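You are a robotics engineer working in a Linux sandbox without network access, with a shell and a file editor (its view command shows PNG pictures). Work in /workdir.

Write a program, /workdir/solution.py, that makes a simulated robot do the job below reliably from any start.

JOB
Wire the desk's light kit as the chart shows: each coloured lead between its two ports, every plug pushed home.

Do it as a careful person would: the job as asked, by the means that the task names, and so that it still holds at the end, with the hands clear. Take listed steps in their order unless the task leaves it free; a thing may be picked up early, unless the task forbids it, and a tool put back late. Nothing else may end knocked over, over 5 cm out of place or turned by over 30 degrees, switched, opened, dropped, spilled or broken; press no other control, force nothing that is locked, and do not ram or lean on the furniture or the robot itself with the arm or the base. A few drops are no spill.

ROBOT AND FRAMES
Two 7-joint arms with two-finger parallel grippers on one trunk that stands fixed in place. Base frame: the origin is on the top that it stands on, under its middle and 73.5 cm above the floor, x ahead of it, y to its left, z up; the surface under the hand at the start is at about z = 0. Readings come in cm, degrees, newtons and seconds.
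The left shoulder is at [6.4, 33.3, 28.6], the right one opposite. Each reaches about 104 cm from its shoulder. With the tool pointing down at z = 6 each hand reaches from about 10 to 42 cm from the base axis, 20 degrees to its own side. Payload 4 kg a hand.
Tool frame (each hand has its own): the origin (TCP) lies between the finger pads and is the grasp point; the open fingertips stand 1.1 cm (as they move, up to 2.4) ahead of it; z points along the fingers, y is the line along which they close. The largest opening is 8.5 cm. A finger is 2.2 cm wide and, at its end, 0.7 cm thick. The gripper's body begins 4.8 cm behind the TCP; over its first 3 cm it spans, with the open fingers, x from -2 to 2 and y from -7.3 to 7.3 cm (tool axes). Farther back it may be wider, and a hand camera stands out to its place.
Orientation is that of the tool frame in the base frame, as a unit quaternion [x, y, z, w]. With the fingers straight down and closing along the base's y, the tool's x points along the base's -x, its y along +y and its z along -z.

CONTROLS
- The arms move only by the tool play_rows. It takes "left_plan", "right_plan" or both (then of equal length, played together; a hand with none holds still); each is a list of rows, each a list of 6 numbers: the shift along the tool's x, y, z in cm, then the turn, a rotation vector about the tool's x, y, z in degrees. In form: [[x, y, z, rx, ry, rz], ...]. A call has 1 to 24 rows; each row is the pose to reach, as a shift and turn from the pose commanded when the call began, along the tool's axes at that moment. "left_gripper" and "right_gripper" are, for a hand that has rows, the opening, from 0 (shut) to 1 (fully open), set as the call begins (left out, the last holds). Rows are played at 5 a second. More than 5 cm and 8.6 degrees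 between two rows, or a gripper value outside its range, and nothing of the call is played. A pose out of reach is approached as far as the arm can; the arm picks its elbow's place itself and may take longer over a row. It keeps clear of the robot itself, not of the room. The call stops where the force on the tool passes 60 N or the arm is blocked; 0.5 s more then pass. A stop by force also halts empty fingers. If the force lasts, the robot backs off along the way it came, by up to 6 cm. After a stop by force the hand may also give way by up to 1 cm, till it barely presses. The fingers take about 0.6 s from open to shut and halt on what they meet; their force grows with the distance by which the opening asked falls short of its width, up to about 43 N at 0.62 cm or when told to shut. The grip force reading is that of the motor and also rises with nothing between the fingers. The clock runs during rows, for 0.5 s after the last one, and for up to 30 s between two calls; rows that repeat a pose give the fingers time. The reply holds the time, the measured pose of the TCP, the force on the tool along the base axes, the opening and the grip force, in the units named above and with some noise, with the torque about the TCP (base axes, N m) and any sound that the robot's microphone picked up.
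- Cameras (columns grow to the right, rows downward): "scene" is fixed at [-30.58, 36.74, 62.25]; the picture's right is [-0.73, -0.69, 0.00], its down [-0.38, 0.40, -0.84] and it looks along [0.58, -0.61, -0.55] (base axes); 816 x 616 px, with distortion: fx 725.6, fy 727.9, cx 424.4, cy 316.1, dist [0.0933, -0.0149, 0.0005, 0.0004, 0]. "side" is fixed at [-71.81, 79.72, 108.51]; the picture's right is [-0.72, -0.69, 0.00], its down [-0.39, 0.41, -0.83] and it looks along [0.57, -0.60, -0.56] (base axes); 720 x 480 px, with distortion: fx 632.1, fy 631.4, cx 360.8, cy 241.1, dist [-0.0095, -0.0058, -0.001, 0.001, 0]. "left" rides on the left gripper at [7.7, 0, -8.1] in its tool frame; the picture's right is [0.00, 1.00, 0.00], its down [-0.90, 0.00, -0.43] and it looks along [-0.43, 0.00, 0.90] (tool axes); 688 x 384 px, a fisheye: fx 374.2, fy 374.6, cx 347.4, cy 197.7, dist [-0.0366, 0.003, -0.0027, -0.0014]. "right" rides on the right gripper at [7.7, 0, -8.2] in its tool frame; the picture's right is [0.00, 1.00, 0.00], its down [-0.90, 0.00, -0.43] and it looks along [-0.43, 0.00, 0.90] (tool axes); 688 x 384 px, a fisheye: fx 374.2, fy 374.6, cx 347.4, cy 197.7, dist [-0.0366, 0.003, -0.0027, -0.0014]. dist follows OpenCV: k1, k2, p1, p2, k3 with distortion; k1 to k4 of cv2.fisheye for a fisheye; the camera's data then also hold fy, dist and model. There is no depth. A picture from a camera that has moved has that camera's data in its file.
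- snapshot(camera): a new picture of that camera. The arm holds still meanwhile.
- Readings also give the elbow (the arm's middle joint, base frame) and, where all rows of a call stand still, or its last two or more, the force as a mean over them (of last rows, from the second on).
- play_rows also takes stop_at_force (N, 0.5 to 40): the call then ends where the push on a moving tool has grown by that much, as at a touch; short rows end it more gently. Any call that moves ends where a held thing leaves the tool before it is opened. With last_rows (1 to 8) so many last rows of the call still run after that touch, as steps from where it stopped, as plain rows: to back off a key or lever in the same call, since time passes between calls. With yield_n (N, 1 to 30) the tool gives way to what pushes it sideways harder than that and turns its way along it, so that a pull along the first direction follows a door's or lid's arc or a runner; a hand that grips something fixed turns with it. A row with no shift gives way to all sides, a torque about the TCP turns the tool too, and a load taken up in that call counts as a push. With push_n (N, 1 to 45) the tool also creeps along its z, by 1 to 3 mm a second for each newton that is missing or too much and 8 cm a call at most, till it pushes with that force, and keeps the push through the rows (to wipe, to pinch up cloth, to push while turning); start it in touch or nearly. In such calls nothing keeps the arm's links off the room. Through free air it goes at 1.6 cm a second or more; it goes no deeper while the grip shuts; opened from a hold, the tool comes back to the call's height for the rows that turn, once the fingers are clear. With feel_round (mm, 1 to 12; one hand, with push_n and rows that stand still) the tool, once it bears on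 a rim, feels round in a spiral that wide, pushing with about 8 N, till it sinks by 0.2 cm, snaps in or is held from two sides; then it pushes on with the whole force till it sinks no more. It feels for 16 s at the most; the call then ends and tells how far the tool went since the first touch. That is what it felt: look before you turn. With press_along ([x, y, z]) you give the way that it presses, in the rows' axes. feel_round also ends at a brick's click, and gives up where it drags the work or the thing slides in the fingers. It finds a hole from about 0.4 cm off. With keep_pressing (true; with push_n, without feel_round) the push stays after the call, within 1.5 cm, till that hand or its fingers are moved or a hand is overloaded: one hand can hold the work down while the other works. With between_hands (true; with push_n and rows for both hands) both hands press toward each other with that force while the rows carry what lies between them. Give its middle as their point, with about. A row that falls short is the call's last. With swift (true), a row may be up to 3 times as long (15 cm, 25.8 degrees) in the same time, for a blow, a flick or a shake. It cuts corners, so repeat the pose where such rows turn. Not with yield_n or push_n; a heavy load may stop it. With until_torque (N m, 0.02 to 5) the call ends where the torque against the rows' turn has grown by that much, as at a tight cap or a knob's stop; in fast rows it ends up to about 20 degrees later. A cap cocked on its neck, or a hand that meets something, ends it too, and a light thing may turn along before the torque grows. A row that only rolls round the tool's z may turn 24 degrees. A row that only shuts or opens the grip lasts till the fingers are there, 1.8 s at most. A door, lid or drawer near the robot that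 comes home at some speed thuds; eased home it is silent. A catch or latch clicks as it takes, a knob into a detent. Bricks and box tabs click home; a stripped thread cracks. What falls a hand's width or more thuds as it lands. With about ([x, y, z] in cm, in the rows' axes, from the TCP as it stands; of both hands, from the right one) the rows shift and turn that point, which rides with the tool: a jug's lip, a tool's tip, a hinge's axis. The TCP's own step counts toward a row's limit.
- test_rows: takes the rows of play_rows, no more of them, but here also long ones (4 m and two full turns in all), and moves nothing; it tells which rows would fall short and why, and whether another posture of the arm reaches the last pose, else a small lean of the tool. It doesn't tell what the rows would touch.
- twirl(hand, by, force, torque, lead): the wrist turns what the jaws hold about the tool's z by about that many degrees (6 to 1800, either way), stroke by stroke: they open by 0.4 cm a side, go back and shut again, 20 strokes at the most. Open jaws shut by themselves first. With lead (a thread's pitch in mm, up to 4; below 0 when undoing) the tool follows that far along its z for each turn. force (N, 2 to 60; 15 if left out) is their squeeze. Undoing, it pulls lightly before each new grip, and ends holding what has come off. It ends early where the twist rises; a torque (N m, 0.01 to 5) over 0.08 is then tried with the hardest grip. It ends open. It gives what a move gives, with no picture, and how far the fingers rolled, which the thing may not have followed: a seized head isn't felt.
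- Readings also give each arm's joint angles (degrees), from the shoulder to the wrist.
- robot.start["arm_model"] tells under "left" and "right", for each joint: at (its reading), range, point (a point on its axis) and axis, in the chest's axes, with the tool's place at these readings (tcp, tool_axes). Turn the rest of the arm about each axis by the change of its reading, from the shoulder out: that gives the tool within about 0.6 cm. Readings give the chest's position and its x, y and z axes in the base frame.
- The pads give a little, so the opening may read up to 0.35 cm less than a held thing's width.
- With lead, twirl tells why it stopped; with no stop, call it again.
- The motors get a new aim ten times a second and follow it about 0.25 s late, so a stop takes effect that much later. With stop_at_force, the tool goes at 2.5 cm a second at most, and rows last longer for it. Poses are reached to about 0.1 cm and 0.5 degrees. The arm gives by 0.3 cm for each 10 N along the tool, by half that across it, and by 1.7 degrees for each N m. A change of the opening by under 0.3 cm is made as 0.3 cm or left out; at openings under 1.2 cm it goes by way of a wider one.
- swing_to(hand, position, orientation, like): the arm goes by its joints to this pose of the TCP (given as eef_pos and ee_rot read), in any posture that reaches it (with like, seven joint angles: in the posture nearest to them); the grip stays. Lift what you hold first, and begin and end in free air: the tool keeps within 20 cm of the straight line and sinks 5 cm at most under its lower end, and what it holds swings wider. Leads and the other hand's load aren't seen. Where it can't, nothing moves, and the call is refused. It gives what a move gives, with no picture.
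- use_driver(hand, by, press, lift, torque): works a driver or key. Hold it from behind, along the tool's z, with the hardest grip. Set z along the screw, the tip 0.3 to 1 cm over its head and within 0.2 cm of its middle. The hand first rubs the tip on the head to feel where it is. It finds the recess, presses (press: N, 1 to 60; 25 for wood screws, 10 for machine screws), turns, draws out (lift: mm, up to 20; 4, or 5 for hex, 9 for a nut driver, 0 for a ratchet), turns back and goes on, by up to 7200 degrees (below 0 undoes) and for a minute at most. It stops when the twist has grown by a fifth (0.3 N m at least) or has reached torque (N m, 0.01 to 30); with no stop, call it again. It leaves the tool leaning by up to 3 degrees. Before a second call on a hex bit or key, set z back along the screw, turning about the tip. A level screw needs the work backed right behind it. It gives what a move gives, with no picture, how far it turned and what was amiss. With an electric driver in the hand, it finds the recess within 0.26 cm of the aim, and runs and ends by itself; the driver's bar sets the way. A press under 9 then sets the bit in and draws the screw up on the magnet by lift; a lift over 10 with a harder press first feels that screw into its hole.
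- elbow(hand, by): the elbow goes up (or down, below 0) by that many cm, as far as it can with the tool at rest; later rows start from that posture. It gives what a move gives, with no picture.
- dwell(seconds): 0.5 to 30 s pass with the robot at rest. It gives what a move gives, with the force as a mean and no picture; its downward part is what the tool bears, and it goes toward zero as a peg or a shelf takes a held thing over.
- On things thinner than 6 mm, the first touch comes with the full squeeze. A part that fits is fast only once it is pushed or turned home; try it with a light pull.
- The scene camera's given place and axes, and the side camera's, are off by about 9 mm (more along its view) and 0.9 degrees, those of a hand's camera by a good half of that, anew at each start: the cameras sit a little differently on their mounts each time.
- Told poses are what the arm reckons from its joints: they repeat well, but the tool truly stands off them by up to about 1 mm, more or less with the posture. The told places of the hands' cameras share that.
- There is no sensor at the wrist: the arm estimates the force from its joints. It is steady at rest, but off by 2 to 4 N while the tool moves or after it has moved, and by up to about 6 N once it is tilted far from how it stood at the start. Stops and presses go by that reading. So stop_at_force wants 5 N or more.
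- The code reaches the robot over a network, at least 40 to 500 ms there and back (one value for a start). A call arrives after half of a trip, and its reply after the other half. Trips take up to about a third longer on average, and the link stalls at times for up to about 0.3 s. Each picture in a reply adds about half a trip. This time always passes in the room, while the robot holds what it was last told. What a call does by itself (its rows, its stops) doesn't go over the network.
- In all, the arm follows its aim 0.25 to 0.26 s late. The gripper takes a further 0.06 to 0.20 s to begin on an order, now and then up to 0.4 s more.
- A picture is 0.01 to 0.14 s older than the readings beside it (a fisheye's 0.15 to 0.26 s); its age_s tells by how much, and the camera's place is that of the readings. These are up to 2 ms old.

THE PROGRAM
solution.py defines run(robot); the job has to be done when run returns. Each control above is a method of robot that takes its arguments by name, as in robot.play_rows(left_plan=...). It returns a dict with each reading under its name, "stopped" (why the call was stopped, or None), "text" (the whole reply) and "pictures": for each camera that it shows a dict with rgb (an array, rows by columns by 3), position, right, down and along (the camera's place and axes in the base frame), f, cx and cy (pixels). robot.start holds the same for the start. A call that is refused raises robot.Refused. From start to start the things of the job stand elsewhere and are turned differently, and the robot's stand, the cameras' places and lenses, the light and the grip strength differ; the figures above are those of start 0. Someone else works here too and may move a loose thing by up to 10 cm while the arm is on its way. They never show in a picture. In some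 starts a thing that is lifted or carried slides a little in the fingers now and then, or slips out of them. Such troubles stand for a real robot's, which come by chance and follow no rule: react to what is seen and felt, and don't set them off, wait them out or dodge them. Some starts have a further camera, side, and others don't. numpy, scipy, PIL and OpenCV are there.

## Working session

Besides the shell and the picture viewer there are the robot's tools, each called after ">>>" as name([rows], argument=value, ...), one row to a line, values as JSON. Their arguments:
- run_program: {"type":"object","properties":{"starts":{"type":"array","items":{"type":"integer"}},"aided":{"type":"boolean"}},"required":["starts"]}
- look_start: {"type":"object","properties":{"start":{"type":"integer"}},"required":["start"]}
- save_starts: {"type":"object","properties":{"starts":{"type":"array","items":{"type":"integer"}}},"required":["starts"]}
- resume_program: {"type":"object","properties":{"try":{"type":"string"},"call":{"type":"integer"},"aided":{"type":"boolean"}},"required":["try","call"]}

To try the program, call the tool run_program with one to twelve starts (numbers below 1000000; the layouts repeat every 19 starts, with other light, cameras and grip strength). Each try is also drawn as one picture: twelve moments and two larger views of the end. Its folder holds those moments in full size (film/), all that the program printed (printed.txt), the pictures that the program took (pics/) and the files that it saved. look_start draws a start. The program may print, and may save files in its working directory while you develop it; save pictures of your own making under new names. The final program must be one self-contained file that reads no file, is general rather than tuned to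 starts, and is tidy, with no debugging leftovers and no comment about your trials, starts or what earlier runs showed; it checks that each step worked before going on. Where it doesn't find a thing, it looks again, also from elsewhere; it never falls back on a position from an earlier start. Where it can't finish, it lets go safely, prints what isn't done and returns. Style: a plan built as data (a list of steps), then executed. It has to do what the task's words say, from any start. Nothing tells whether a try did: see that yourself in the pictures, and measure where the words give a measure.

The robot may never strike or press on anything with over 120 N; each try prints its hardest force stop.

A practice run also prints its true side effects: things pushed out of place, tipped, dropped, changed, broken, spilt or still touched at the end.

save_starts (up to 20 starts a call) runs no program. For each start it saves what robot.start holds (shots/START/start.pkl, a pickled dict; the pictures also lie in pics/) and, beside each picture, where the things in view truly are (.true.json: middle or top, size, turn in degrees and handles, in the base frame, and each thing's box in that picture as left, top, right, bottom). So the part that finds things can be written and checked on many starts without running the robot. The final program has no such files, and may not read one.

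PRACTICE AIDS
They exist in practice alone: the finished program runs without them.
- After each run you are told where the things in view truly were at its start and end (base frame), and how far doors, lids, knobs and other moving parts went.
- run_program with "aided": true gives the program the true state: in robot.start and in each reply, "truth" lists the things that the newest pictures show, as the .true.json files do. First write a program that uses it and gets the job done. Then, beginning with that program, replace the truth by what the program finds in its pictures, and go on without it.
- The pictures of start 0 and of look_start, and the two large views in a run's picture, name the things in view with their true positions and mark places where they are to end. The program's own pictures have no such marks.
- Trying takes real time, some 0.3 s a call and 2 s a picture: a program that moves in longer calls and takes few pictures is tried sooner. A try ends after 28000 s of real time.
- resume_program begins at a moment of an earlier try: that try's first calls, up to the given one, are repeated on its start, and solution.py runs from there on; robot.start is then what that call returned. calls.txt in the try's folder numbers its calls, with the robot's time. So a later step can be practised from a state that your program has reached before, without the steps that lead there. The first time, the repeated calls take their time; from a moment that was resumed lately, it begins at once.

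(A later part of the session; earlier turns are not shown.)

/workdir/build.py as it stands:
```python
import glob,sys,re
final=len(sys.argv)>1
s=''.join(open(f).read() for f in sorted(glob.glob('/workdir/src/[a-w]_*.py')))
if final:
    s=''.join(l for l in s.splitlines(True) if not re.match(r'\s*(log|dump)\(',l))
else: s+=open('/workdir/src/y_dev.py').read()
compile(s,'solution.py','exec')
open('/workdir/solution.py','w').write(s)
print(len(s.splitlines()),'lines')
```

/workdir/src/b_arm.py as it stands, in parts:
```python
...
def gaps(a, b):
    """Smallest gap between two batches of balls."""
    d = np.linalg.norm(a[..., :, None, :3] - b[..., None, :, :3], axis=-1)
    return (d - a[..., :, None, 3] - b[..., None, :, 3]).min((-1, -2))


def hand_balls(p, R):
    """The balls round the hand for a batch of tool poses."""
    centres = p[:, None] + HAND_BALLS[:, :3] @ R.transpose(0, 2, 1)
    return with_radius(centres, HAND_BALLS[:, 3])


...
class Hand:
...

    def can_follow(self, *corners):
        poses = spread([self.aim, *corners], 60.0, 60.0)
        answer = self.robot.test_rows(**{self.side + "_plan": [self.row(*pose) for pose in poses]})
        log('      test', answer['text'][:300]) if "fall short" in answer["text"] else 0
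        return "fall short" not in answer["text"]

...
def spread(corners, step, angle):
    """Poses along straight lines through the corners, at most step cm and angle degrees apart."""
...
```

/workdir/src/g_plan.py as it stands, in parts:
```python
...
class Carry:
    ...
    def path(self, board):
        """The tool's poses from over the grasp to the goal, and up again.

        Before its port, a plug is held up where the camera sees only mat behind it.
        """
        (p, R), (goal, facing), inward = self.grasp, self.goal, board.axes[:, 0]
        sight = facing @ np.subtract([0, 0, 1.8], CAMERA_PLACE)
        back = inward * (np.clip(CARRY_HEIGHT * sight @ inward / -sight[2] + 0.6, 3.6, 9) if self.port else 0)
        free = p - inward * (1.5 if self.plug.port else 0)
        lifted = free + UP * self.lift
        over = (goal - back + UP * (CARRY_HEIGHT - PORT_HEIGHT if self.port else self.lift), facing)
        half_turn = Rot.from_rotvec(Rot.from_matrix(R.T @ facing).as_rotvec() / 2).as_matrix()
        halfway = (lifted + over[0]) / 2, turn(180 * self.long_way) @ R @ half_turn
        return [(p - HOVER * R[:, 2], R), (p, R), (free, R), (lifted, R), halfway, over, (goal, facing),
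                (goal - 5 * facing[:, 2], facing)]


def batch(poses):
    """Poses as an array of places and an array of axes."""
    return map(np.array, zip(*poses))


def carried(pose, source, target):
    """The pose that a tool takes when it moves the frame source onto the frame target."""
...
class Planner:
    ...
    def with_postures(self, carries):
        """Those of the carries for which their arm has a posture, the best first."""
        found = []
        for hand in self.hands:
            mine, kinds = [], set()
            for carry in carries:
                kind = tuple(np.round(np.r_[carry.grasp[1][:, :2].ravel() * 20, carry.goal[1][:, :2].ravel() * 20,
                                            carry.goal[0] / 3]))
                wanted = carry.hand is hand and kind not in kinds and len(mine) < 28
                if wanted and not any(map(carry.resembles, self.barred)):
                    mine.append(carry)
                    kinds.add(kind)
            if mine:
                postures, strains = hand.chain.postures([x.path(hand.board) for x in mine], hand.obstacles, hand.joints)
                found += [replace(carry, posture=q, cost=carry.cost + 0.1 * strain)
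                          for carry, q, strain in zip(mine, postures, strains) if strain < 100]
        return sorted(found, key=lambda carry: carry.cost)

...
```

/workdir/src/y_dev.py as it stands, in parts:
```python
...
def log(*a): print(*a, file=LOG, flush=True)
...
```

```bash
cd /workdir; cat patchlib.py; python - <<'E'
import re
p='/workdir/src/b_arm.py'; s=open(p).read()
old='''    def can_follow(self, *corners):
        poses = spread([self.aim, *corners], 60.0, 60.0)
'''
new='''    def can_follow(self, *corners):
        """Asks the robot whether the arm can go through the corner poses, in rows as short as one call allows."""
        ways = (spread([self.aim, *corners], size, size) for size in (8, 11, 15, 20, 30, 60, 180))
        poses = next(way for way in ways if len(way) <= 24)
'''
assert s.count(old)==1; open(p,'w').write(s.replace(old,new))
p='/workdir/src/g_plan.py'; s=open(p).read()
old='''                if wanted and not any(map(carry.resembles, self.barred)):
'''
new='''                if wanted and not any(map(carry.resembles, self.barred)) and carry.passes_the_robot():
'''
assert s.count(old)==1; s=s.replace(old,new)
old='''                (goal - 5 * facing[:, 2], facing)]

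'''
new='''                (goal - 5 * facing[:, 2], facing)]

    def passes_the_robot(self):
        """Whether the hand and its camera keep off the mast and the other arm all through the turn on the way."""
        p, R = batch(spread(self.path(self.hand.board)[3:6], 3, 15))
        log('    BLOCKED', self.plug.colour, self.port, self.long_way, round(self.cost, 1), gaps(hand_balls(p, R), self.hand.obstacles).min().round(1)) if gaps(hand_balls(p, R), self.hand.obstacles).min() <= 0.3 else 0
        return gaps(hand_balls(p, R), self.hand.obstacles).min() > 0.3

'''
assert s.count(old)==1; s=s.replace(old,new)
open(p,'w').write(s)
E
python build.py; grep -n "def can_follow" -A9 solution.py; grep -n "def passes_the_robot" -B4 -A8 solution.py | cut -c1-170; python -c "print([(n,n%19) for n in range(456,500)])"
```

```text
def sub(f,*pairs):
    p='/workdir/src/'+f; s=open(p).read()
    for a,b in zip(pairs[::2],pairs[1::2]):
        assert s.count(a)==1,(f,a,s.count(a))
        s=s.replace(a,b)
    open(p,'w').write(s)
1683 lines
233:    def can_follow(self, *corners):
234-        """Asks the robot whether the arm can go through the corner poses, in rows as short as one call allows."""
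235-        ways = (spread([self.aim, *corners], size, size) for size in (8, 11, 15, 20, 30, 60, 180))
236-        poses = next(way for way in ways if len(way) <= 24)
237-        answer = self.robot.test_rows(**{self.side + "_plan": [self.row(*pose) for pose in poses]})
238-        log('      test', answer['text'][:300]) if "fall short" in answer["text"] else 0
239-        return "fall short" not in answer["text"]
240-
241-    def swing_is_clear(self, start, end):
242-        """Whether the hand stays over the things on the desk, and before its charts, between two postures."""
886-        halfway = (lifted + over[0]) / 2, turn(180 * self.long_way) @ R @ half_turn
887-        return [(p - HOVER * R[:, 2], R), (p, R), (free, R), (lifted, R), halfway, over, (goal, facing),
888-                (goal - 5 * facing[:, 2], facing)]
889-
890:    def passes_the_robot(self):
891-        """Whether the hand and its camera keep off the mast and the other arm all through the turn on the way."""
892-        p, R = batch(spread(self.path(self.hand.board)[3:6], 3, 15))
893-        log('    BLOCKED', self.plug.colour, self.port, self.long_way, round(self.cost, 1), gaps(hand_balls(p, R), self.hand.obstacles).min().round(1)) if gaps(hand_b
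894-        return gaps(hand_balls(p, R), self.hand.obstacles).min() > 0.3
895-
896-
897-def batch(poses):
898-    """Poses as an array of places and an array of axes."""
[(456, 0), (457, 1), (458, 2), (459, 3), (460, 4), (461, 5), (462, 6), (463, 7), (464, 8), (465, 9), (466, 10), (467, 11), (468, 12), (469, 13), (470, 14), (471, 15), (472, 16), (473, 17), (474, 18), (475, 0), (476, 1), (477, 2), (478, 3), (479, 4), (480, 5), (481, 6), (482, 7), (483, 8), (484, 9), (485, 10), (486, 11), (487, 12), (488, 13), (489, 14), (490, 15), (491, 16), (492, 17), (493, 18), (494, 0), (495, 1), (496, 2), (497, 3), (498, 4), (499, 5)]
```

>>> run_program(starts=[474,493,512,457,459,461,463,465,467,469,471,473])

```text
start 474: the program ran to its end; ended at 716 s after 312 calls; force stops 0; side effects: none; picture: runs/033_start474/film.png
truly, at the start (base frame, cm): black lead middle [26.5, -3.4, 0.3]; black plug middle [28.5, 8.9, 0.6], turned -14.0 degrees; black plug middle [30.1, -15.4, 0.6], turned -159.0 degrees; red lead middle [15.7, -3.6, 0.3]; red plug middle [21.4, 7.5, 0.7], turned -32.0 degrees; red plug middle [15.3, -16.1, 0.7], turned -177.0 degrees; yellow lead middle [17.3, -32.0, 0.3]; yellow plug middle [22.2, -20.5, 0.7], turned -28.0 degrees; yellow plug middle [17.8, -44.5, 0.7], turned -173.0 degrees; blue lead middle [24.6, -35.0, 0.3]; blue plug middle [28.5, -23.2, 0.7], turned -23.0 degrees; blue plug middle [26.1, -47.4, 0.7], turned -169.0 degrees; amber bulb middle [41.5, -61.3, 4.7], turned -90.0 degrees; white bulb middle [33.5, -61.3, 4.7], turned -90.0 degrees; amber bulb middle [25.5, -61.3, 4.7], turned -90.0 degrees; castor socket middle [33.0, 15.0, 2.0], turned -90.0 degrees
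truly, at the end (base frame, cm): black lead middle [23.9, 1.6, 3.0]; black plug middle [31.0, 6.0, 3.7], turned -90.0 degrees; black plug middle [31.0, -2.8, 3.7], turned -90.0 degrees; red lead middle [23.9, -12.6, 3.0]; red plug middle [31.0, -8.8, 3.7], turned -90.0 degrees; red plug middle [31.0, -16.5, 3.7], turned -90.0 degrees; yellow lead middle [24.1, -26.2, 3.2]; yellow plug middle [31.0, -21.0, 3.7], turned -89.0 degrees; yellow plug middle [31.0, -32.0, 3.8], turned -90.0 degrees; blue lead middle [24.4, -31.9, 2.9]; blue plug middle [31.0, -25.5, 3.7], turned -90.0 degrees; blue plug middle [31.0, -38.1, 3.7], turned -90.0 degrees; amber bulb middle [25.5, -61.3, 4.7], turned -90.0 degrees; white bulb middle [33.5, -61.3, 4.7], turned -90.0 degrees; white bulb middle [17.5, -61.3, 4.7], turned -90.0 degrees; amber bulb middle [41.5, -61.3, 4.7], turned -90.0 degrees
All four leads are wired as the chart shows, with every plug home.

start 493: the program ran to its end; ended at 969 s after 440 calls; force stops 0; side effects: none; picture: runs/033_start493/film.png
truly, at the start (base frame, cm): black lead middle [26.5, -3.4, 0.3]; black plug middle [28.5, 8.9, 0.6], turned -14.0 degrees; black plug middle [30.1, -15.4, 0.6], turned -159.0 degrees; red lead middle [15.7, -3.6, 0.3]; red plug middle [21.4, 7.5, 0.7], turned -32.0 degrees; red plug middle [15.3, -16.1, 0.7], turned -177.0 degrees; yellow lead middle [17.3, -32.0, 0.3]; yellow plug middle [22.2, -20.5, 0.7], turned -28.0 degrees; yellow plug middle [17.8, -44.5, 0.7], turned -173.0 degrees; blue lead middle [24.6, -35.0, 0.3]; blue plug middle [28.5, -23.2, 0.7], turned -23.0 degrees; blue plug middle [26.1, -47.4, 0.7], turned -169.0 degrees; amber bulb middle [41.5, -61.3, 4.7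], turned -90.0 degrees; white bulb middle [33.5, -61.3, 4.7], turned -90.0 degrees; end cap middle [42.5, -67.8, 1.4], turned -90.0 degrees; amber bulb middle [25.5, -61.3, 4.7], turned -90.0 degrees
truly, at the end (base frame, cm): black lead middle [23.9, 1.6, 3.0]; black plug middle [31.0, 6.0, 3.7], turned -90.0 degrees; black plug middle [31.0, -2.8, 3.7], turned -90.0 degrees; red lead middle [23.9, -12.6, 2.8]; red plug middle [31.0, -8.8, 3.6], turned -90.0 degrees; red plug middle [31.0, -16.5, 3.7], turned -90.0 degrees; yellow lead middle [24.1, -26.2, 2.9]; yellow plug middle [31.0, -21.0, 3.7], turned -90.0 degrees; yellow plug middle [31.0, -32.0, 3.6], turned -90.0 degrees; blue lead middle [24.4, -31.9, 2.8]; blue plug middle [31.0, -25.5, 3.7], turned -90.0 degrees; blue plug middle [31.0, -38.1, 3.7], turned -90.0 degrees; amber bulb middle [25.5, -61.3, 4.7], turned -90.0 degrees; white bulb middle [33.5, -61.3, 4.7], turned -90.0 degrees; white bulb middle [17.5, -61.3, 4.7], turned -90.0 degrees; amber bulb middle [41.5, -61.3, 4.7], turned -90.0 degrees
bring: the lead is caught, or the arm can't go on
bring: the lead is caught, or the arm can't go on
bring: the lead is caught, or the arm can't go on
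bring: the lead is caught, or the arm can't go on
All four leads are wired as the chart shows, with every plug home.

start 512: the program ran to its end; ended at 611 s after 302 calls; force stops 0; side effects: none; picture: runs/033_start512/film.png
truly, at the start (base frame, cm): black lead middle [26.5, -3.4, 0.3]; black plug middle [28.5, 8.9, 0.6], turned -14.0 degrees; black plug middle [30.1, -15.4, 0.6], turned -159.0 degrees; red lead middle [15.7, -3.6, 0.3]; red plug middle [21.4, 7.5, 0.7], turned -32.0 degrees; red plug middle [15.3, -16.1, 0.7], turned -177.0 degrees; yellow lead middle [17.3, -32.0, 0.3]; yellow plug middle [22.2, -20.5, 0.7], turned -28.0 degrees; yellow plug middle [17.8, -44.5, 0.7], turned -173.0 degrees; blue lead middle [24.6, -35.1, 0.3]; blue plug middle [28.5, -23.2, 0.7], turned -23.0 degrees; blue plug middle [26.1, -47.5, 0.7], turned -169.0 degrees; amber bulb middle [41.5, -61.3, 4.7], turned -90.0 degrees; white bulb middle [33.5, -61.3, 4.7], turned -90.0 degrees; end cap middle [42.5, -67.8, 1.4], turned -90.0 degrees; amber bulb middle [25.5, -61.3, 4.7], turned -90.0 degrees
truly, at the end (base frame, cm): black lead middle [23.9, 1.6, 2.9]; black plug middle [31.0, 6.0, 3.7], turned -90.0 degrees; black plug middle [31.0, -2.8, 3.6], turned -90.0 degrees; red lead middle [23.9, -12.6, 2.8]; red plug middle [31.0, -8.8, 3.7], turned -90.0 degrees; red plug middle [31.0, -16.5, 3.6], turned -90.0 degrees; yellow lead middle [24.1, -26.5, 3.0]; yellow plug middle [31.0, -21.0, 3.7], turned -90.0 degrees; yellow plug middle [31.0, -32.0, 3.7], turned -90.0 degrees; blue lead middle [24.4, -31.9, 2.9]; blue plug middle [31.0, -25.5, 3.7], turned -90.0 degrees; blue plug middle [31.0, -38.1, 3.7], turned -90.0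 degrees; amber bulb middle [25.5, -61.3, 4.7], turned -90.0 degrees; white bulb middle [33.5, -61.3, 4.7], turned -90.0 degrees; white bulb middle [17.5, -61.3, 4.7], turned -90.0 degrees; amber bulb middle [41.5, -61.3, 4.7], turned -90.0 degrees
All four leads are wired as the chart shows, with every plug home.

start 457: the program ran to its end; ended at 599 s after 312 calls; force stops 0; side effects: none; picture: runs/033_start457/film.png
truly, at the start (base frame, cm): black lead middle [13.1, -7.1, 0.3]; black plug middle [14.0, 5.4, 0.6], turned -9.0 degrees; black plug middle [17.6, -18.7, 0.6], turned -154.0 degrees; red lead middle [15.7, 3.5, 0.3]; red plug middle [19.4, 15.6, 0.7], turned -22.0 degrees; red plug middle [17.2, -8.6, 0.7], turned -168.0 degrees; yellow lead middle [27.4, -17.5, 0.3]; yellow plug middle [30.0, -5.3, 0.7], turned -16.0 degrees; yellow plug middle [30.3, -29.7, 0.7], turned -162.0 degrees; blue lead middle [25.9, -26.1, 0.4]; blue plug middle [28.1, -13.7, 0.7], turned -13.0 degrees; blue plug middle [29.0, -38.2, 0.7], turned -161.0 degrees; amber bulb middle [41.5, -51.3, 4.7], turned -90.0 degrees; white bulb middle [33.5, -51.3, 4.7], turned -90.0 degrees; amber bulb middle [25.5, -51.3, 4.7], turned -90.0 degrees; bulb holder middle [29.5, -51.3, 1.3], turned -90.0 degrees
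truly, at the end (base frame, cm): black lead middle [23.9, 11.6, 2.9]; black plug middle [31.0, 16.0, 3.7], turned -90.0 degrees; black plug middle [31.0, 7.2, 3.7], turned -90.0 degrees; red lead middle [24.0, -3.2, 3.0]; red plug middle [31.0, 1.2, 3.7], turned -90.0 degrees; red plug middle [31.0, -6.5, 3.7], turned -90.0 degrees; yellow lead middle [24.1, -16.5, 2.9]; yellow plug middle [31.0, -11.0, 3.7], turned -90.0 degrees; yellow plug middle [31.0, -22.0, 3.7], turned -90.0 degrees; blue lead middle [24.3, -21.8, 3.1]; blue plug middle [31.0, -15.5, 3.7], turned -89.0 degrees; blue plug middle [31.0, -28.1, 3.7], turned -90.0 degrees; amber bulb middle [25.5, -51.3, 4.7], turned -90.0 degrees; white bulb middle [33.5, -51.3, 4.7], turned -90.0 degrees; white bulb middle [17.5, -51.3, 4.7], turned -90.0 degrees; amber bulb middle [41.5, -51.3, 4.7], turned -90.0 degrees
All four leads are wired as the chart shows, with every plug home.

start 459: the program ran to its end; ended at 542 s after 257 calls; force stops 0; side effects: none; picture: runs/033_start459/film.png
truly, at the start (base frame, cm): black lead middle [13.3, -5.2, 0.3]; black plug middle [14.6, 7.2, 0.6], turned -10.0 degrees; black plug middle [17.5, -16.9, 0.6], turned -156.0 degrees; red lead middle [18.7, 8.3, 0.3]; red plug middle [20.1, 20.7, 0.7], turned -11.0 degrees; red plug middle [22.6, -3.5, 0.7], turned -157.0 degrees; yellow lead middle [11.8, -18.1, 0.4]; yellow plug middle [15.9, -6.3, 0.7], turned -24.0 degrees; yellow plug middle [13.3, -30.5, 0.7], turned -169.0 degrees; blue lead middle [26.1, -25.0, 0.3]; blue plug middle [30.1, -13.2, 0.7], turned -23.0 degrees; blue plug middle [27.6, -37.4, 0.7], turned -169.0 degrees; amber bulb middle [41.5, -51.3, 4.7],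 turned -90.0 degrees; white bulb middle [33.5, -51.3, 4.7], turned -90.0 degrees; amber bulb middle [25.5, -51.3, 4.7], turned -90.0 degrees; end cap middle [42.5, -57.8, 1.4], turned -90.0 degrees
truly, at the end (base frame, cm): black lead middle [23.9, 11.6, 2.9]; black plug middle [31.0, 16.0, 3.7], turned -90.0 degrees; black plug middle [31.0, 7.2, 3.7], turned -90.0 degrees; red lead middle [23.9, -2.6, 3.0]; red plug middle [31.0, 1.2, 3.7], turned -90.0 degrees; red plug middle [31.0, -6.5, 3.7], turned -90.0 degrees; yellow lead middle [24.1, -16.2, 3.1]; yellow plug middle [31.0, -11.0, 3.7], turned -90.0 degrees; yellow plug middle [31.0, -22.0, 3.8], turned -90.0 degrees; blue lead middle [24.4, -21.8, 2.7]; blue plug middle [31.0, -15.5, 3.7], turned -90.0 degrees; blue plug middle [31.0, -28.1, 3.6], turned -90.0 degrees; amber bulb middle [25.5, -51.3, 4.7], turned -90.0 degrees; white bulb middle [33.5, -51.3, 4.7], turned -90.0 degrees; white bulb middle [17.5, -51.3, 4.7], turned -90.0 degrees; amber bulb middle [41.5, -51.3, 4.7], turned -90.0 degrees
All four leads are wired as the chart shows, with every plug home.

start 461: the program ran to its end; ended at 617 s after 316 calls; force stops 0; side effects: none; picture: runs/033_start461/film.png
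truly, at the start (base frame, cm): black lead middle [27.0, 7.1, 0.3]; black plug middle [30.1, 19.1, 0.6], turned -19.0 degrees; black plug middle [29.4, -5.2, 0.6], turned -164.0 degrees; red lead middle [12.8, -0.8, 0.3]; red plug middle [20.2, 9.3, 0.7], turned -41.0 degrees; red plug middle [10.4, -13.0, 0.7], turned 174.0 degrees; yellow lead middle [21.3, -19.4, 0.5]; yellow plug middle [19.2, -7.2, 0.7], turned 4.0 degrees; yellow plug middle [29.1, -29.1, 0.7], turned -135.0 degrees; blue lead middle [19.6, -22.7, 0.3]; blue plug middle [26.9, -12.6, 0.7], turned -38.0 degrees; blue plug middle [17.2, -35.0, 0.7], turned 175.0 degrees; amber bulb middle [41.5, -51.3, 4.7], turned -90.0 degrees; white bulb middle [33.5, -51.3, 4.7], turned -90.0 degrees; end cap middle [42.5, -57.8, 1.4], turned -90.0 degrees; amber bulb middle [25.5, -51.3, 4.7], turned -90.0 degrees
truly, at the end (base frame, cm): black lead middle [23.9, 11.6, 3.2]; black plug middle [31.0, 16.0, 3.7], turned -90.0 degrees; black plug middle [31.0, 7.2, 3.8], turned -90.0 degrees; red lead middle [23.9, -2.4, 2.9]; red plug middle [31.0, 1.2, 3.7], turned -90.0 degrees; red plug middle [31.0, -6.5, 3.7], turned -90.0 degrees; yellow lead middle [24.1, -16.5, 3.0]; yellow plug middle [31.0, -11.0, 3.7], turned -90.0 degrees; yellow plug middle [31.0, -22.0, 3.7], turned -90.0 degrees; blue lead middle [24.4, -21.8, 2.9]; blue plug middle [31.0, -15.5, 3.7], turned -90.0 degrees; blue plug middle [31.0, -28.1, 3.7], turned -90.0 degrees; amber bulb middle [25.5, -51.3, 4.7], turned -90.0 degrees; white bulb middle [33.5, -51.3, 4.7], turned -90.0 degrees; white bulb middle [17.5, -51.3, 4.7], turned -90.0 degrees; amber bulb middle [41.5, -51.3, 4.7], turned -90.0 degrees
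All four leads are wired as the chart shows, with every plug home.

start 463: the program ran to its end; ended at 593 s after 279 calls; force stops 0; side effects: none; picture: runs/033_start463/film.png
truly, at the start (base frame, cm): black lead middle [26.3, 7.2, 0.3]; black plug middle [29.4, 19.3, 0.6], turned -19.0 degrees; black plug middle [28.8, -5.1, 0.6], turned -164.0 degrees; red lead middle [12.0, 0.0, 0.3]; red plug middle [19.6, 10.0, 0.7], turned -42.0 degrees; red plug middle [9.4, -12.2, 0.7], turned 172.0 degrees; yellow lead middle [14.3, -17.2, 0.3]; yellow plug middle [17.9, -5.2, 0.7], turned -21.0 degrees; yellow plug middle [16.3, -29.5, 0.7], turned -167.0 degrees; blue lead middle [25.2, -25.1, 0.3]; blue plug middle [25.5, -12.6, 0.7], turned -6.0 degrees; blue plug middle [30.2, -36.5, 0.7], turned -152.0 degrees; amber bulb middle [41.5, -51.3, 4.7], turned -90.0 degrees; white bulb middle [33.5, -51.3, 4.7], turned -90.0 degrees; amber bulb middle [25.5, -51.3, 4.7], turned -90.0 degrees; end cap middle [42.5, -57.8, 1.4], turned -90.0 degrees
truly, at the end (base frame, cm): black lead middle [23.9, 11.6, 3.0]; black plug middle [31.0, 16.0, 3.7], turned -90.0 degrees; black plug middle [31.0, 7.2, 3.7], turned -90.0 degrees; red lead middle [23.9, -2.6, 3.0]; red plug middle [31.0, 1.2, 3.7], turned -90.0 degrees; red plug middle [31.0, -6.5, 3.7], turned -90.0 degrees; yellow lead middle [24.1, -16.5, 3.0]; yellow plug middle [31.0, -11.0, 3.7], turned -90.0 degrees; yellow plug middle [31.0, -22.0, 3.7], turned -90.0 degrees; blue lead middle [24.4, -21.8, 2.8]; blue plug middle [31.0, -15.5, 3.7], turned -90.0 degrees; blue plug middle [31.0, -28.1, 3.7], turned -90.0 degrees; amber bulb middle [25.5, -51.3, 4.7], turned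 -90.0 degrees; white bulb middle [33.5, -51.3, 4.7], turned -90.0 degrees; white bulb middle [17.5, -51.3, 4.7], turned -90.0 degrees; amber bulb middle [41.5, -51.3, 4.7], turned -90.0 degrees
All four leads are wired as the chart shows, with every plug home.

start 465: the program ran to its end; ended at 574 s after 274 calls; force stops 0; side effects: none; picture: runs/033_start465/film.png
truly, at the start (base frame, cm): black lead middle [26.5, 5.6, 0.3]; black plug middle [28.5, 17.9, 0.6], turned -14.0 degrees; black plug middle [30.0, -6.4, 0.6], turned -159.0 degrees; red lead middle [12.4, -1.4, 0.3]; red plug middle [13.6, 11.0, 0.7], turned -10.0 degrees; red plug middle [16.5, -13.2, 0.7], turned -157.0 degrees; yellow lead middle [12.5, -16.1, 0.4]; yellow plug middle [14.8, -3.9, 0.7], turned -16.0 degrees; yellow plug middle [15.9, -28.1, 0.7], turned -160.0 degrees; blue lead middle [26.0, -25.0, 0.3]; blue plug middle [29.4, -13.0, 0.7], turned -20.0 degrees; blue plug middle [28.1, -37.3, 0.7], turned -166.0 degrees; amber bulb middle [41.5, -51.3, 4.7], turned -90.0 degrees; white bulb middle [33.5, -51.3, 4.7], turned -90.0 degrees; amber bulb middle [25.5, -51.3, 4.7], turned -90.0 degrees; bulb holder middle [29.5, -51.3, 1.3], turned -90.0 degrees
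truly, at the end (base frame, cm): black lead middle [23.9, 11.6, 3.0]; black plug middle [31.0, 16.0, 3.7], turned -90.0 degrees; black plug middle [31.0, 7.2, 3.7], turned -90.0 degrees; red lead middle [23.9, -2.6, 3.0]; red plug middle [31.0, 1.2, 3.7], turned -90.0 degrees; red plug middle [31.0, -6.5, 3.7], turned -90.0 degrees; yellow lead middle [24.1, -16.5, 3.1]; yellow plug middle [31.0, -11.0, 3.7], turned -90.0 degrees; yellow plug middle [31.0, -22.0, 3.7], turned -90.0 degrees; blue lead middle [24.4, -21.8, 2.9]; blue plug middle [31.0, -15.5, 3.7], turned -90.0 degrees; blue plug middle [31.0, -28.1, 3.7], turned -90.0 degrees; amber bulb middle [25.5, -51.3, 4.7], turned -90.0 degrees; white bulb middle [33.5, -51.3, 4.7], turned -90.0 degrees; white bulb middle [17.5, -51.3, 4.7], turned -90.0 degrees; amber bulb middle [41.5, -51.3, 4.7], turned -90.0 degrees
All four leads are wired as the chart shows, with every plug home.

start 467: the program ran to its end; ended at 623 s after 280 calls; force stops 0; side effects: none; picture: runs/033_start467/film.png
truly, at the start (base frame, cm): black lead middle [26.9, -3.0, 0.3]; black plug middle [30.6, 9.0, 0.6], turned -21.0 degrees; black plug middle [28.8, -15.3, 0.6], turned -167.0 degrees; red lead middle [17.5, -3.7, 0.3]; red plug middle [19.8, 8.6, 0.7], turned -15.0 degrees; red plug middle [20.7, -15.8, 0.7], turned -161.0 degrees; yellow lead middle [17.2, -35.7, 0.3]; yellow plug middle [21.9, -24.2, 0.7], turned -24.0 degrees; yellow plug middle [17.9, -48.1, 0.7], turned -171.0 degrees; blue lead middle [18.1, -29.3, 0.5]; blue plug middle [13.9, -17.5, 0.7], turned 14.0 degrees; blue plug middle [26.9, -38.3, 0.7], turned -133.0 degrees; amber bulb middle [41.5, -61.3, 4.7],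 turned -90.0 degrees; white bulb middle [33.5, -61.3, 4.7], turned -90.0 degrees; amber bulb middle [25.5, -61.3, 4.7], turned -90.0 degrees; bulb holder middle [29.5, -61.3, 1.3], turned -90.0 degrees
truly, at the end (base frame, cm): black lead middle [23.9, 1.6, 3.0]; black plug middle [31.0, 6.0, 3.7], turned -90.0 degrees; black plug middle [31.0, -2.8, 3.7], turned -90.0 degrees; red lead middle [23.9, -12.6, 3.0]; red plug middle [31.0, -8.8, 3.7], turned -90.0 degrees; red plug middle [31.0, -16.5, 3.7], turned -90.0 degrees; yellow lead middle [24.1, -26.5, 3.1]; yellow plug middle [31.0, -21.0, 3.7], turned -90.0 degrees; yellow plug middle [31.0, -32.0, 3.7], turned -90.0 degrees; blue lead middle [24.4, -31.9, 2.9]; blue plug middle [31.0, -25.5, 3.7], turned -90.0 degrees; blue plug middle [31.0, -38.1, 3.7], turned -90.0 degrees; amber bulb middle [25.5, -61.3, 4.7], turned -90.0 degrees; white bulb middle [33.5, -61.3, 4.7], turned -90.0 degrees; white bulb middle [17.5, -61.3, 4.7], turned -90.0 degrees; amber bulb middle [41.5, -61.3, 4.7], turned -90.0 degrees
All four leads are wired as the chart shows, with every plug home.

start 469: the program ran to its end; ended at 480 s after 241 calls; force stops 0; side effects: none; picture: runs/033_start469/film.png
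truly, at the start (base frame, cm): black lead middle [15.0, -2.2, 1.0]; black plug middle [17.3, 10.0, 0.6], turned -15.0 degrees; black plug middle [18.0, -14.3, 0.6], turned -161.0 degrees; red lead middle [18.3, 5.2, 0.3]; red plug middle [20.4, 17.7, 0.7], turned -15.0 degrees; red plug middle [21.2, -6.7, 0.7], turned -161.0 degrees; yellow lead middle [14.8, -17.8, 0.3]; yellow plug middle [14.9, -5.3, 0.7], turned -5.0 degrees; yellow plug middle [20.1, -29.2, 0.7], turned -151.0 degrees; blue lead middle [25.4, -22.5, 0.3]; blue plug middle [30.1, -10.9, 0.7], turned -27.0 degrees; blue plug middle [26.2, -35.0, 0.7], turned -172.0 degrees; amber bulb middle [41.5, -51.3, 4.7], turned -90.0 degrees; white bulb middle [33.5, -51.3, 4.7], turned -90.0 degrees; amber bulb middle [25.5, -51.3, 4.7], turned -90.0 degrees; bulb holder middle [29.5, -51.3, 1.3], turned -90.0 degrees
truly, at the end (base frame, cm): black lead middle [23.9, 11.7, 3.7]; black plug middle [31.0, 16.0, 3.7], turned -90.0 degrees; black plug middle [31.0, 7.2, 3.7], turned -90.0 degrees; red lead middle [24.0, -3.4, 3.0]; red plug middle [31.0, 1.2, 3.7], turned -90.0 degrees; red plug middle [31.0, -6.5, 3.7], turned -90.0 degrees; yellow lead middle [24.1, -16.5, 3.1]; yellow plug middle [31.0, -11.0, 3.7], turned -90.0 degrees; yellow plug middle [31.0, -22.0, 3.7], turned -90.0 degrees; blue lead middle [24.4, -21.9, 2.9]; blue plug middle [31.0, -15.5, 3.7], turned -90.0 degrees; blue plug middle [31.0, -28.1, 3.7], turned -90.0 degrees; amber bulb middle [25.5, -51.3, 4.7], turned -90.0 degrees; white bulb middle [33.5, -51.3, 4.7], turned -90.0 degrees; white bulb middle [17.5, -51.3, 4.7], turned -90.0 degrees; amber bulb middle [41.5, -51.3, 4.7], turned -90.0 degrees
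All four leads are wired as the chart shows, with every plug home.

start 471: the program ran to its end; ended at 647 s after 314 calls; force stops 0; side effects: none; picture: runs/033_start471/film.png
truly, at the start (base frame, cm): black lead middle [21.9, -3.8, 0.3]; black plug middle [25.0, 8.3, 0.6], turned -19.0 degrees; black plug middle [24.3, -16.0, 0.6], turned -164.0 degrees; red lead middle [8.2, -7.5, 0.3]; red plug middle [7.9, 5.0, 0.7], turned -3.0 degrees; red plug middle [13.9, -18.7, 0.7], turned -149.0 degrees; yellow lead middle [16.1, -35.8, 0.3]; yellow plug middle [18.9, -23.6, 0.7], turned -17.0 degrees; yellow plug middle [18.9, -48.0, 0.7], turned -163.0 degrees; blue lead middle [22.5, -36.9, 0.3]; blue plug middle [24.8, -24.6, 0.7], turned -15.0 degrees; blue plug middle [25.7, -49.0, 0.7], turned -161.0 degrees; amber bulb middle [36.5, -61.3, 4.7], turned -90.0 degrees; white bulb middle [28.5, -61.3, 4.7], turned -90.0 degrees; amber bulb middle [20.5, -61.3, 4.7], turned -90.0 degrees; end cap middle [37.5, -67.8, 1.4], turned -90.0 degrees
truly, at the end (base frame, cm): black lead middle [18.9, 1.6, 3.0]; black plug middle [26.0, 6.0, 3.7], turned -90.0 degrees; black plug middle [26.0, -2.8, 3.7], turned -90.0 degrees; red lead middle [18.9, -12.9, 2.6]; red plug middle [26.0, -8.8, 3.6], turned -90.0 degrees; red plug middle [26.0, -16.5, 3.7], turned -90.0 degrees; yellow lead middle [19.1, -26.5, 2.8]; yellow plug middle [26.0, -21.0, 3.7], turned -90.0 degrees; yellow plug middle [26.0, -32.0, 3.6], turned -90.0 degrees; blue lead middle [19.4, -31.8, 2.6]; blue plug middle [26.0, -25.5, 3.7], turned -90.0 degrees; blue plug middle [26.0, -38.1, 3.6], turned -90.0 degrees; white bulb middle [28.5, -61.3, 4.7], turned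 -90.0 degrees; amber bulb middle [20.5, -61.3, 4.7], turned -90.0 degrees; amber bulb middle [36.5, -61.3, 4.7], turned -90.0 degrees; white bulb middle [12.5, -61.3, 4.7], turned -90.0 degrees
All four leads are wired as the chart shows, with every plug home.

start 473: the program ran to its end; ended at 608 s after 299 calls; force stops 0; side effects: none; picture: runs/033_start473/film.png
truly, at the start (base frame, cm): black lead middle [26.3, 5.9, 0.3]; black plug middle [29.4, 18.0, 0.6], turned -16.0 degrees; black plug middle [29.0, -6.1, 0.6], turned -158.0 degrees; red lead middle [23.6, 10.8, 0.5]; red plug middle [22.0, 23.1, 0.7], turned 3.0 degrees; red plug middle [30.6, 0.4, 0.7], turned -142.0 degrees; yellow lead middle [13.1, -16.3, 0.3]; yellow plug middle [17.3, -4.5, 0.7], turned -24.0 degrees; yellow plug middle [14.4, -28.7, 0.7], turned -170.0 degrees; blue lead middle [23.4, -26.8, 0.3]; blue plug middle [26.4, -14.7, 0.7], turned -18.0 degrees; blue plug middle [25.9, -39.1, 0.7], turned -164.0 degrees; amber bulb middle [41.5, -51.3, 4.7], turned -90.0 degrees; white bulb middle [33.5, -51.3, 4.7], turned -90.0 degrees; amber bulb middle [25.5, -51.3, 4.7], turned -90.0 degrees; end cap middle [42.5, -57.8, 1.4], turned -90.0 degrees
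truly, at the end (base frame, cm): black lead middle [23.9, 11.6, 2.9]; black plug middle [31.0, 16.0, 3.7], turned -90.0 degrees; black plug middle [31.0, 7.2, 3.7], turned -90.0 degrees; red lead middle [23.9, -2.6, 2.9]; red plug middle [31.0, 1.2, 3.7], turned -90.0 degrees; red plug middle [31.0, -6.5, 3.7], turned -90.0 degrees; yellow lead middle [24.1, -16.5, 3.1]; yellow plug middle [31.0, -11.0, 3.7], turned -90.0 degrees; yellow plug middle [31.0, -22.0, 3.7], turned -90.0 degrees; blue lead middle [24.4, -21.9, 2.9]; blue plug middle [31.0, -15.5, 3.7], turned -90.0 degrees; blue plug middle [31.0, -28.1, 3.7], turned -90.0 degrees; amber bulb middle [25.5, -51.3, 4.7], turned -90.0 degrees; white bulb middle [33.5, -51.3, 4.7], turned -90.0 degrees; white bulb middle [17.5, -51.3, 4.7], turned -90.0 degrees; amber bulb middle [41.5, -51.3, 4.7], turned -90.0 degrees
All four leads are wired as the chart shows, with every plug home.
```

```bash
cd /workdir; for d in runs/033_start*; do echo $d blocked $(grep -c BLOCKED $d/log.txt) tests $(grep -c "      test" $d/log.txt) setbacks $(grep -c SETBACK $d/log.txt) carries $(grep -c CARRY $d/log.txt); done; grep -E "CARRY|SETBACK|      test" runs/033_start493/log.txt | cut -c1-260; grep -B4 "SETBACK" runs/033_start493/log.txt | cut -c1-260
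```

```text
runs/033_start457 blocked 9 tests 0 setbacks 0 carries 11
runs/033_start459 blocked 31 tests 0 setbacks 0 carries 9
runs/033_start461 blocked 24 tests 0 setbacks 0 carries 12
runs/033_start463 blocked 5 tests 0 setbacks 0 carries 10
runs/033_start465 blocked 4 tests 0 setbacks 0 carries 10
runs/033_start467 blocked 95 tests 0 setbacks 0 carries 10
runs/033_start469 blocked 19 tests 0 setbacks 0 carries 8
runs/033_start471 blocked 30 tests 0 setbacks 0 carries 11
runs/033_start473 blocked 62 tests 0 setbacks 0 carries 11
runs/033_start474 blocked 78 tests 0 setbacks 0 carries 11
runs/033_start493 blocked 712 tests 0 setbacks 4 carries 18
runs/033_start512 blocked 78 tests 0 setbacks 0 carries 11
CARRY blue STRIP right [ 26.  -47.5   0.7] -79 grasp [ 25.95 -47.24   2.59] [-0.02  0.12 -0.99] REV goal [ 30.71 -38.15   5.59] None 1.7 2.8 0 [-60.  18. -21. 132.   3.  37. -42.]
CARRY blue DIMMER B left [ 27.55 -23.47   0.7 ] 45 grasp [ 27.1  -23.92   2.62] [ 0.12  0.12 -0.98] REV goal [ 30.34 -25.48   5.62] None 1.5 2.8 0 [  80.   55.   12.   56.   -1.   75. -117.]
CARRY yellow DIMMER A left [ 22.15 -20.44   0.7 ] 63 grasp [ 22.01 -20.71   2.47] [ 0.  0. -1.] REV goal [ 30.67 -20.98   5.47] None 0.2 2.8 0 [  81.   44.   14.   78.  -12.   59. -128.]
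CARRY yellow None left [ 17.31 -37.17   0.7 ] -98 grasp [ 18.34 -27.     2.58] [-0.03 -0.17 -0.98] FWD goal [ 20.1  -15.38   2.73] [ 18.28 -27.3    0.86] 6.6 1.7 0.0 [  85.   44.   17.   81.  -22.   50. -140.]
CARRY yellow None left [ 10.54 -26.63   0.7 ] -136 grasp [ 18.39 -17.66   2.42] [ 0.  0. -1.] REV goal [ 20.74 -14.55   2.57] [ 18.39 -17.66   0.9 ] 5.3 1.7 0.0 [ 70.  40. -10.  86.   8.  54.  66.]
CARRY yellow SPOT left [ 10.51 -21.44   0.7 ] -139 grasp [ 11.2  -20.85   2.69] [-0.22 -0.19 -0.96] REV goal [ 30.07 -31.98   5.69] None 3.6 2.8 0 [ 43.  49. -52.  95.  31.  45.  38.]
SETBACK bring the lead is caught, or the arm can't go on
CARRY yellow SPOT left [ 10.47 -21.34   0.7 ] -138 grasp [ 11.15 -20.74   2.69] [-0.22 -0.19 -0.96] REV goal [ 30.07 -31.64   5.66] None 3.8 2.8 -10 [ 45.  46. -47.  95.  26.  42.  41.]
SETBACK bring the lead is caught, or the arm can't go on
CARRY yellow SPOT left [ 10.41 -21.26   0.7 ] -138 grasp [ 11.09 -20.66   2.69] [-0.22 -0.19 -0.96] REV goal [ 30.07 -31.64   5.66] None 3.7 2.8 -10 [ 45.  46. -47.  95.  26.  42.  41.]
SETBACK bring the lead is caught, or the arm can't go on
CARRY yellow SPOT left [ 10.35 -21.29   0.7 ] -138 grasp [ 11.02 -20.69   2.69] [-0.22 -0.2  -0.96] REV goal [ 30.07 -31.64   5.66] None 3.8 2.8 -10 [ 45.  46. -46.  96.  26.  42.  41.]
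SETBACK bring the lead is caught, or the arm can't go on
CARRY black None right [ 30.05 -15.51   0.6 ] -69 grasp [24.76 -3.39  2.42] [ 0.  0. -1.] FWD goal [18.57 -1.47  2.57] [24.76 -3.39  0.6 ] 4.7 1.7 0.0 [ 24.  31. -46. 119.  32.  43.   1.]
CARRY black POWER USB right [ 26.95 -11.67   0.6 ] -48 grasp [ 26.59 -11.26   2.56] [ 0.08 -0.09 -0.99] REV goal [30.41 -2.75  5.66] None 0.4 3.1 0 [101.  28.  61. 129. -27.  40. -70.]
CARRY red None left [21.34  7.59  0.7 ] 59 grasp [13.87 -7.46  2.42] [ 0.  0. -1.] FWD goal [  6.16 -13.51   2.57] [13.87 -7.46  0.5 ] 4.8 1.7 0.0 [ 56.  33. -32. 108.  24.  46. -13.]
CARRY black PAD left [24.1   9.86  0.6 ] 53 grasp [23.92  9.62  2.45] [ 0.  0. -1.] REV goal [30.66  6.02  5.55] None 0.1 3.1 0 [  48.   17.   -6.  130.    3.   33. -109.]
CARRY red POWER 12 V left [13.35  0.72  0.7 ] 47 grasp [13.19  0.54  2.54] [-0.05 -0.05 -1.  ] REV goal [30.73 -8.73  5.54] None 0.9 2.8 0 [  79.   19.    8.  126.  -11.   33. -110.]
CARRY red None left [ 11.82 -20.65   0.7 ] -93 grasp [ 12.81 -16.7    2.42] [ 0.  0. -1.] FWD goal [ 13.41 -13.13   2.57] [ 12.81 -16.7    0.84] 2.3 1.7 0.0 [  93.   38.   17.   92.  -13.   52. -136.]
CARRY red DIMMER IN left [ 10.53 -17.2    0.7 ] -123 grasp [ 10.87 -16.66   2.62] [-0.09 -0.15 -0.98] REV goal [ 30.33 -16.48   5.62] None 0.6 2.8 0 [ 51.  40. -42. 102.  30.  42.  17.]
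CARRY yellow None left [  8.46 -24.09   0.7 ] -153 grasp [ 15.76 -19.08   2.42] [ 0.  0. -1.] FWD goal [ 19.01 -14.78   2.57] [ 15.76 -19.08   0.73] 4.9 1.7 0.0 [  85.   41.   10.   85.   -8.   55. -112.]
CARRY yellow SPOT left [  9.83 -20.7    0.7 ] -151 grasp [ 10.62 -20.26   2.69] [-0.26 -0.14 -0.96] REV goal [ 30.07 -31.64   5.66] None 2.6 2.8 -10 [ 47.  47. -43.  91.  19.  47.  60.]
      play left 17 None [ 11.18 -21.04   2.86] [ 11.17 -21.02   2.87] F [0.6, -2.0, 2.5] w 2.81 None  373.0
      play left 3 0 [ 11.18 -21.04   2.86] [ 11.17 -21.02   2.88] F [0.6, -2.0, 2.6] w 1.35 None  374.6
 step bring left 375
      play left 24 None [ 15.61 -24.21   8.41] [ 11.9  -21.62   8.46] F [-1.3, -0.2, 1.1] w 1.35 None  378.5
SETBACK bring the lead is caught, or the arm can't go on
--
      play left 17 None [ 11.11 -20.96   2.88] [ 11.11 -20.93   2.86] F [0.2, 0.3, 1.9] w 2.83 None  417.9
      play left 3 0 [ 11.11 -20.96   2.88] [ 11.13 -20.93   2.88] F [0.0, 0.1, 2.3] w 1.35 None  419.6
 step bring left 420
      play left 24 None [ 15.56 -24.05   8.42] [ 11.79 -21.48   8.49] F [1.0, -0.2, 1.6] w 1.35 None  423.5
SETBACK bring the lead is caught, or the arm can't go on
--
      play left 17 None [ 11.03 -20.92   2.91] [ 11.03 -20.89   2.88] F [1.7, 1.4, 2.9] w 2.83 None  462.7
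      play left 3 0 [ 11.03 -20.92   2.91] [ 11.02 -20.89   2.91] F [1.6, 1.3, 3.4] w 1.35 None  464.4
 step bring left 464
      play left 24 None [ 15.5  -24.02   8.44] [ 11.58 -21.29   8.52] F [0.0, 1.8, 1.0] w 1.35 None  468.0
SETBACK bring the lead is caught, or the arm can't go on
--
      play left 17 None [ 11.01 -20.96   2.92] [ 11.02 -20.99   2.87] F [0.9, 0.1, 1.7] w 2.76 None  508.0
      play left 3 0 [ 11.01 -20.96   2.92] [ 11.02 -20.99   2.89] F [1.0, -0.1, 1.8] w 1.35 None  509.7
 step bring left 510
      play left 24 None [ 15.48 -24.05   8.45] [ 11.49 -21.34   8.54] F [1.1, 0.9, -0.3] w 1.35 None  513.4
SETBACK bring the lead is caught, or the arm can't go on
```

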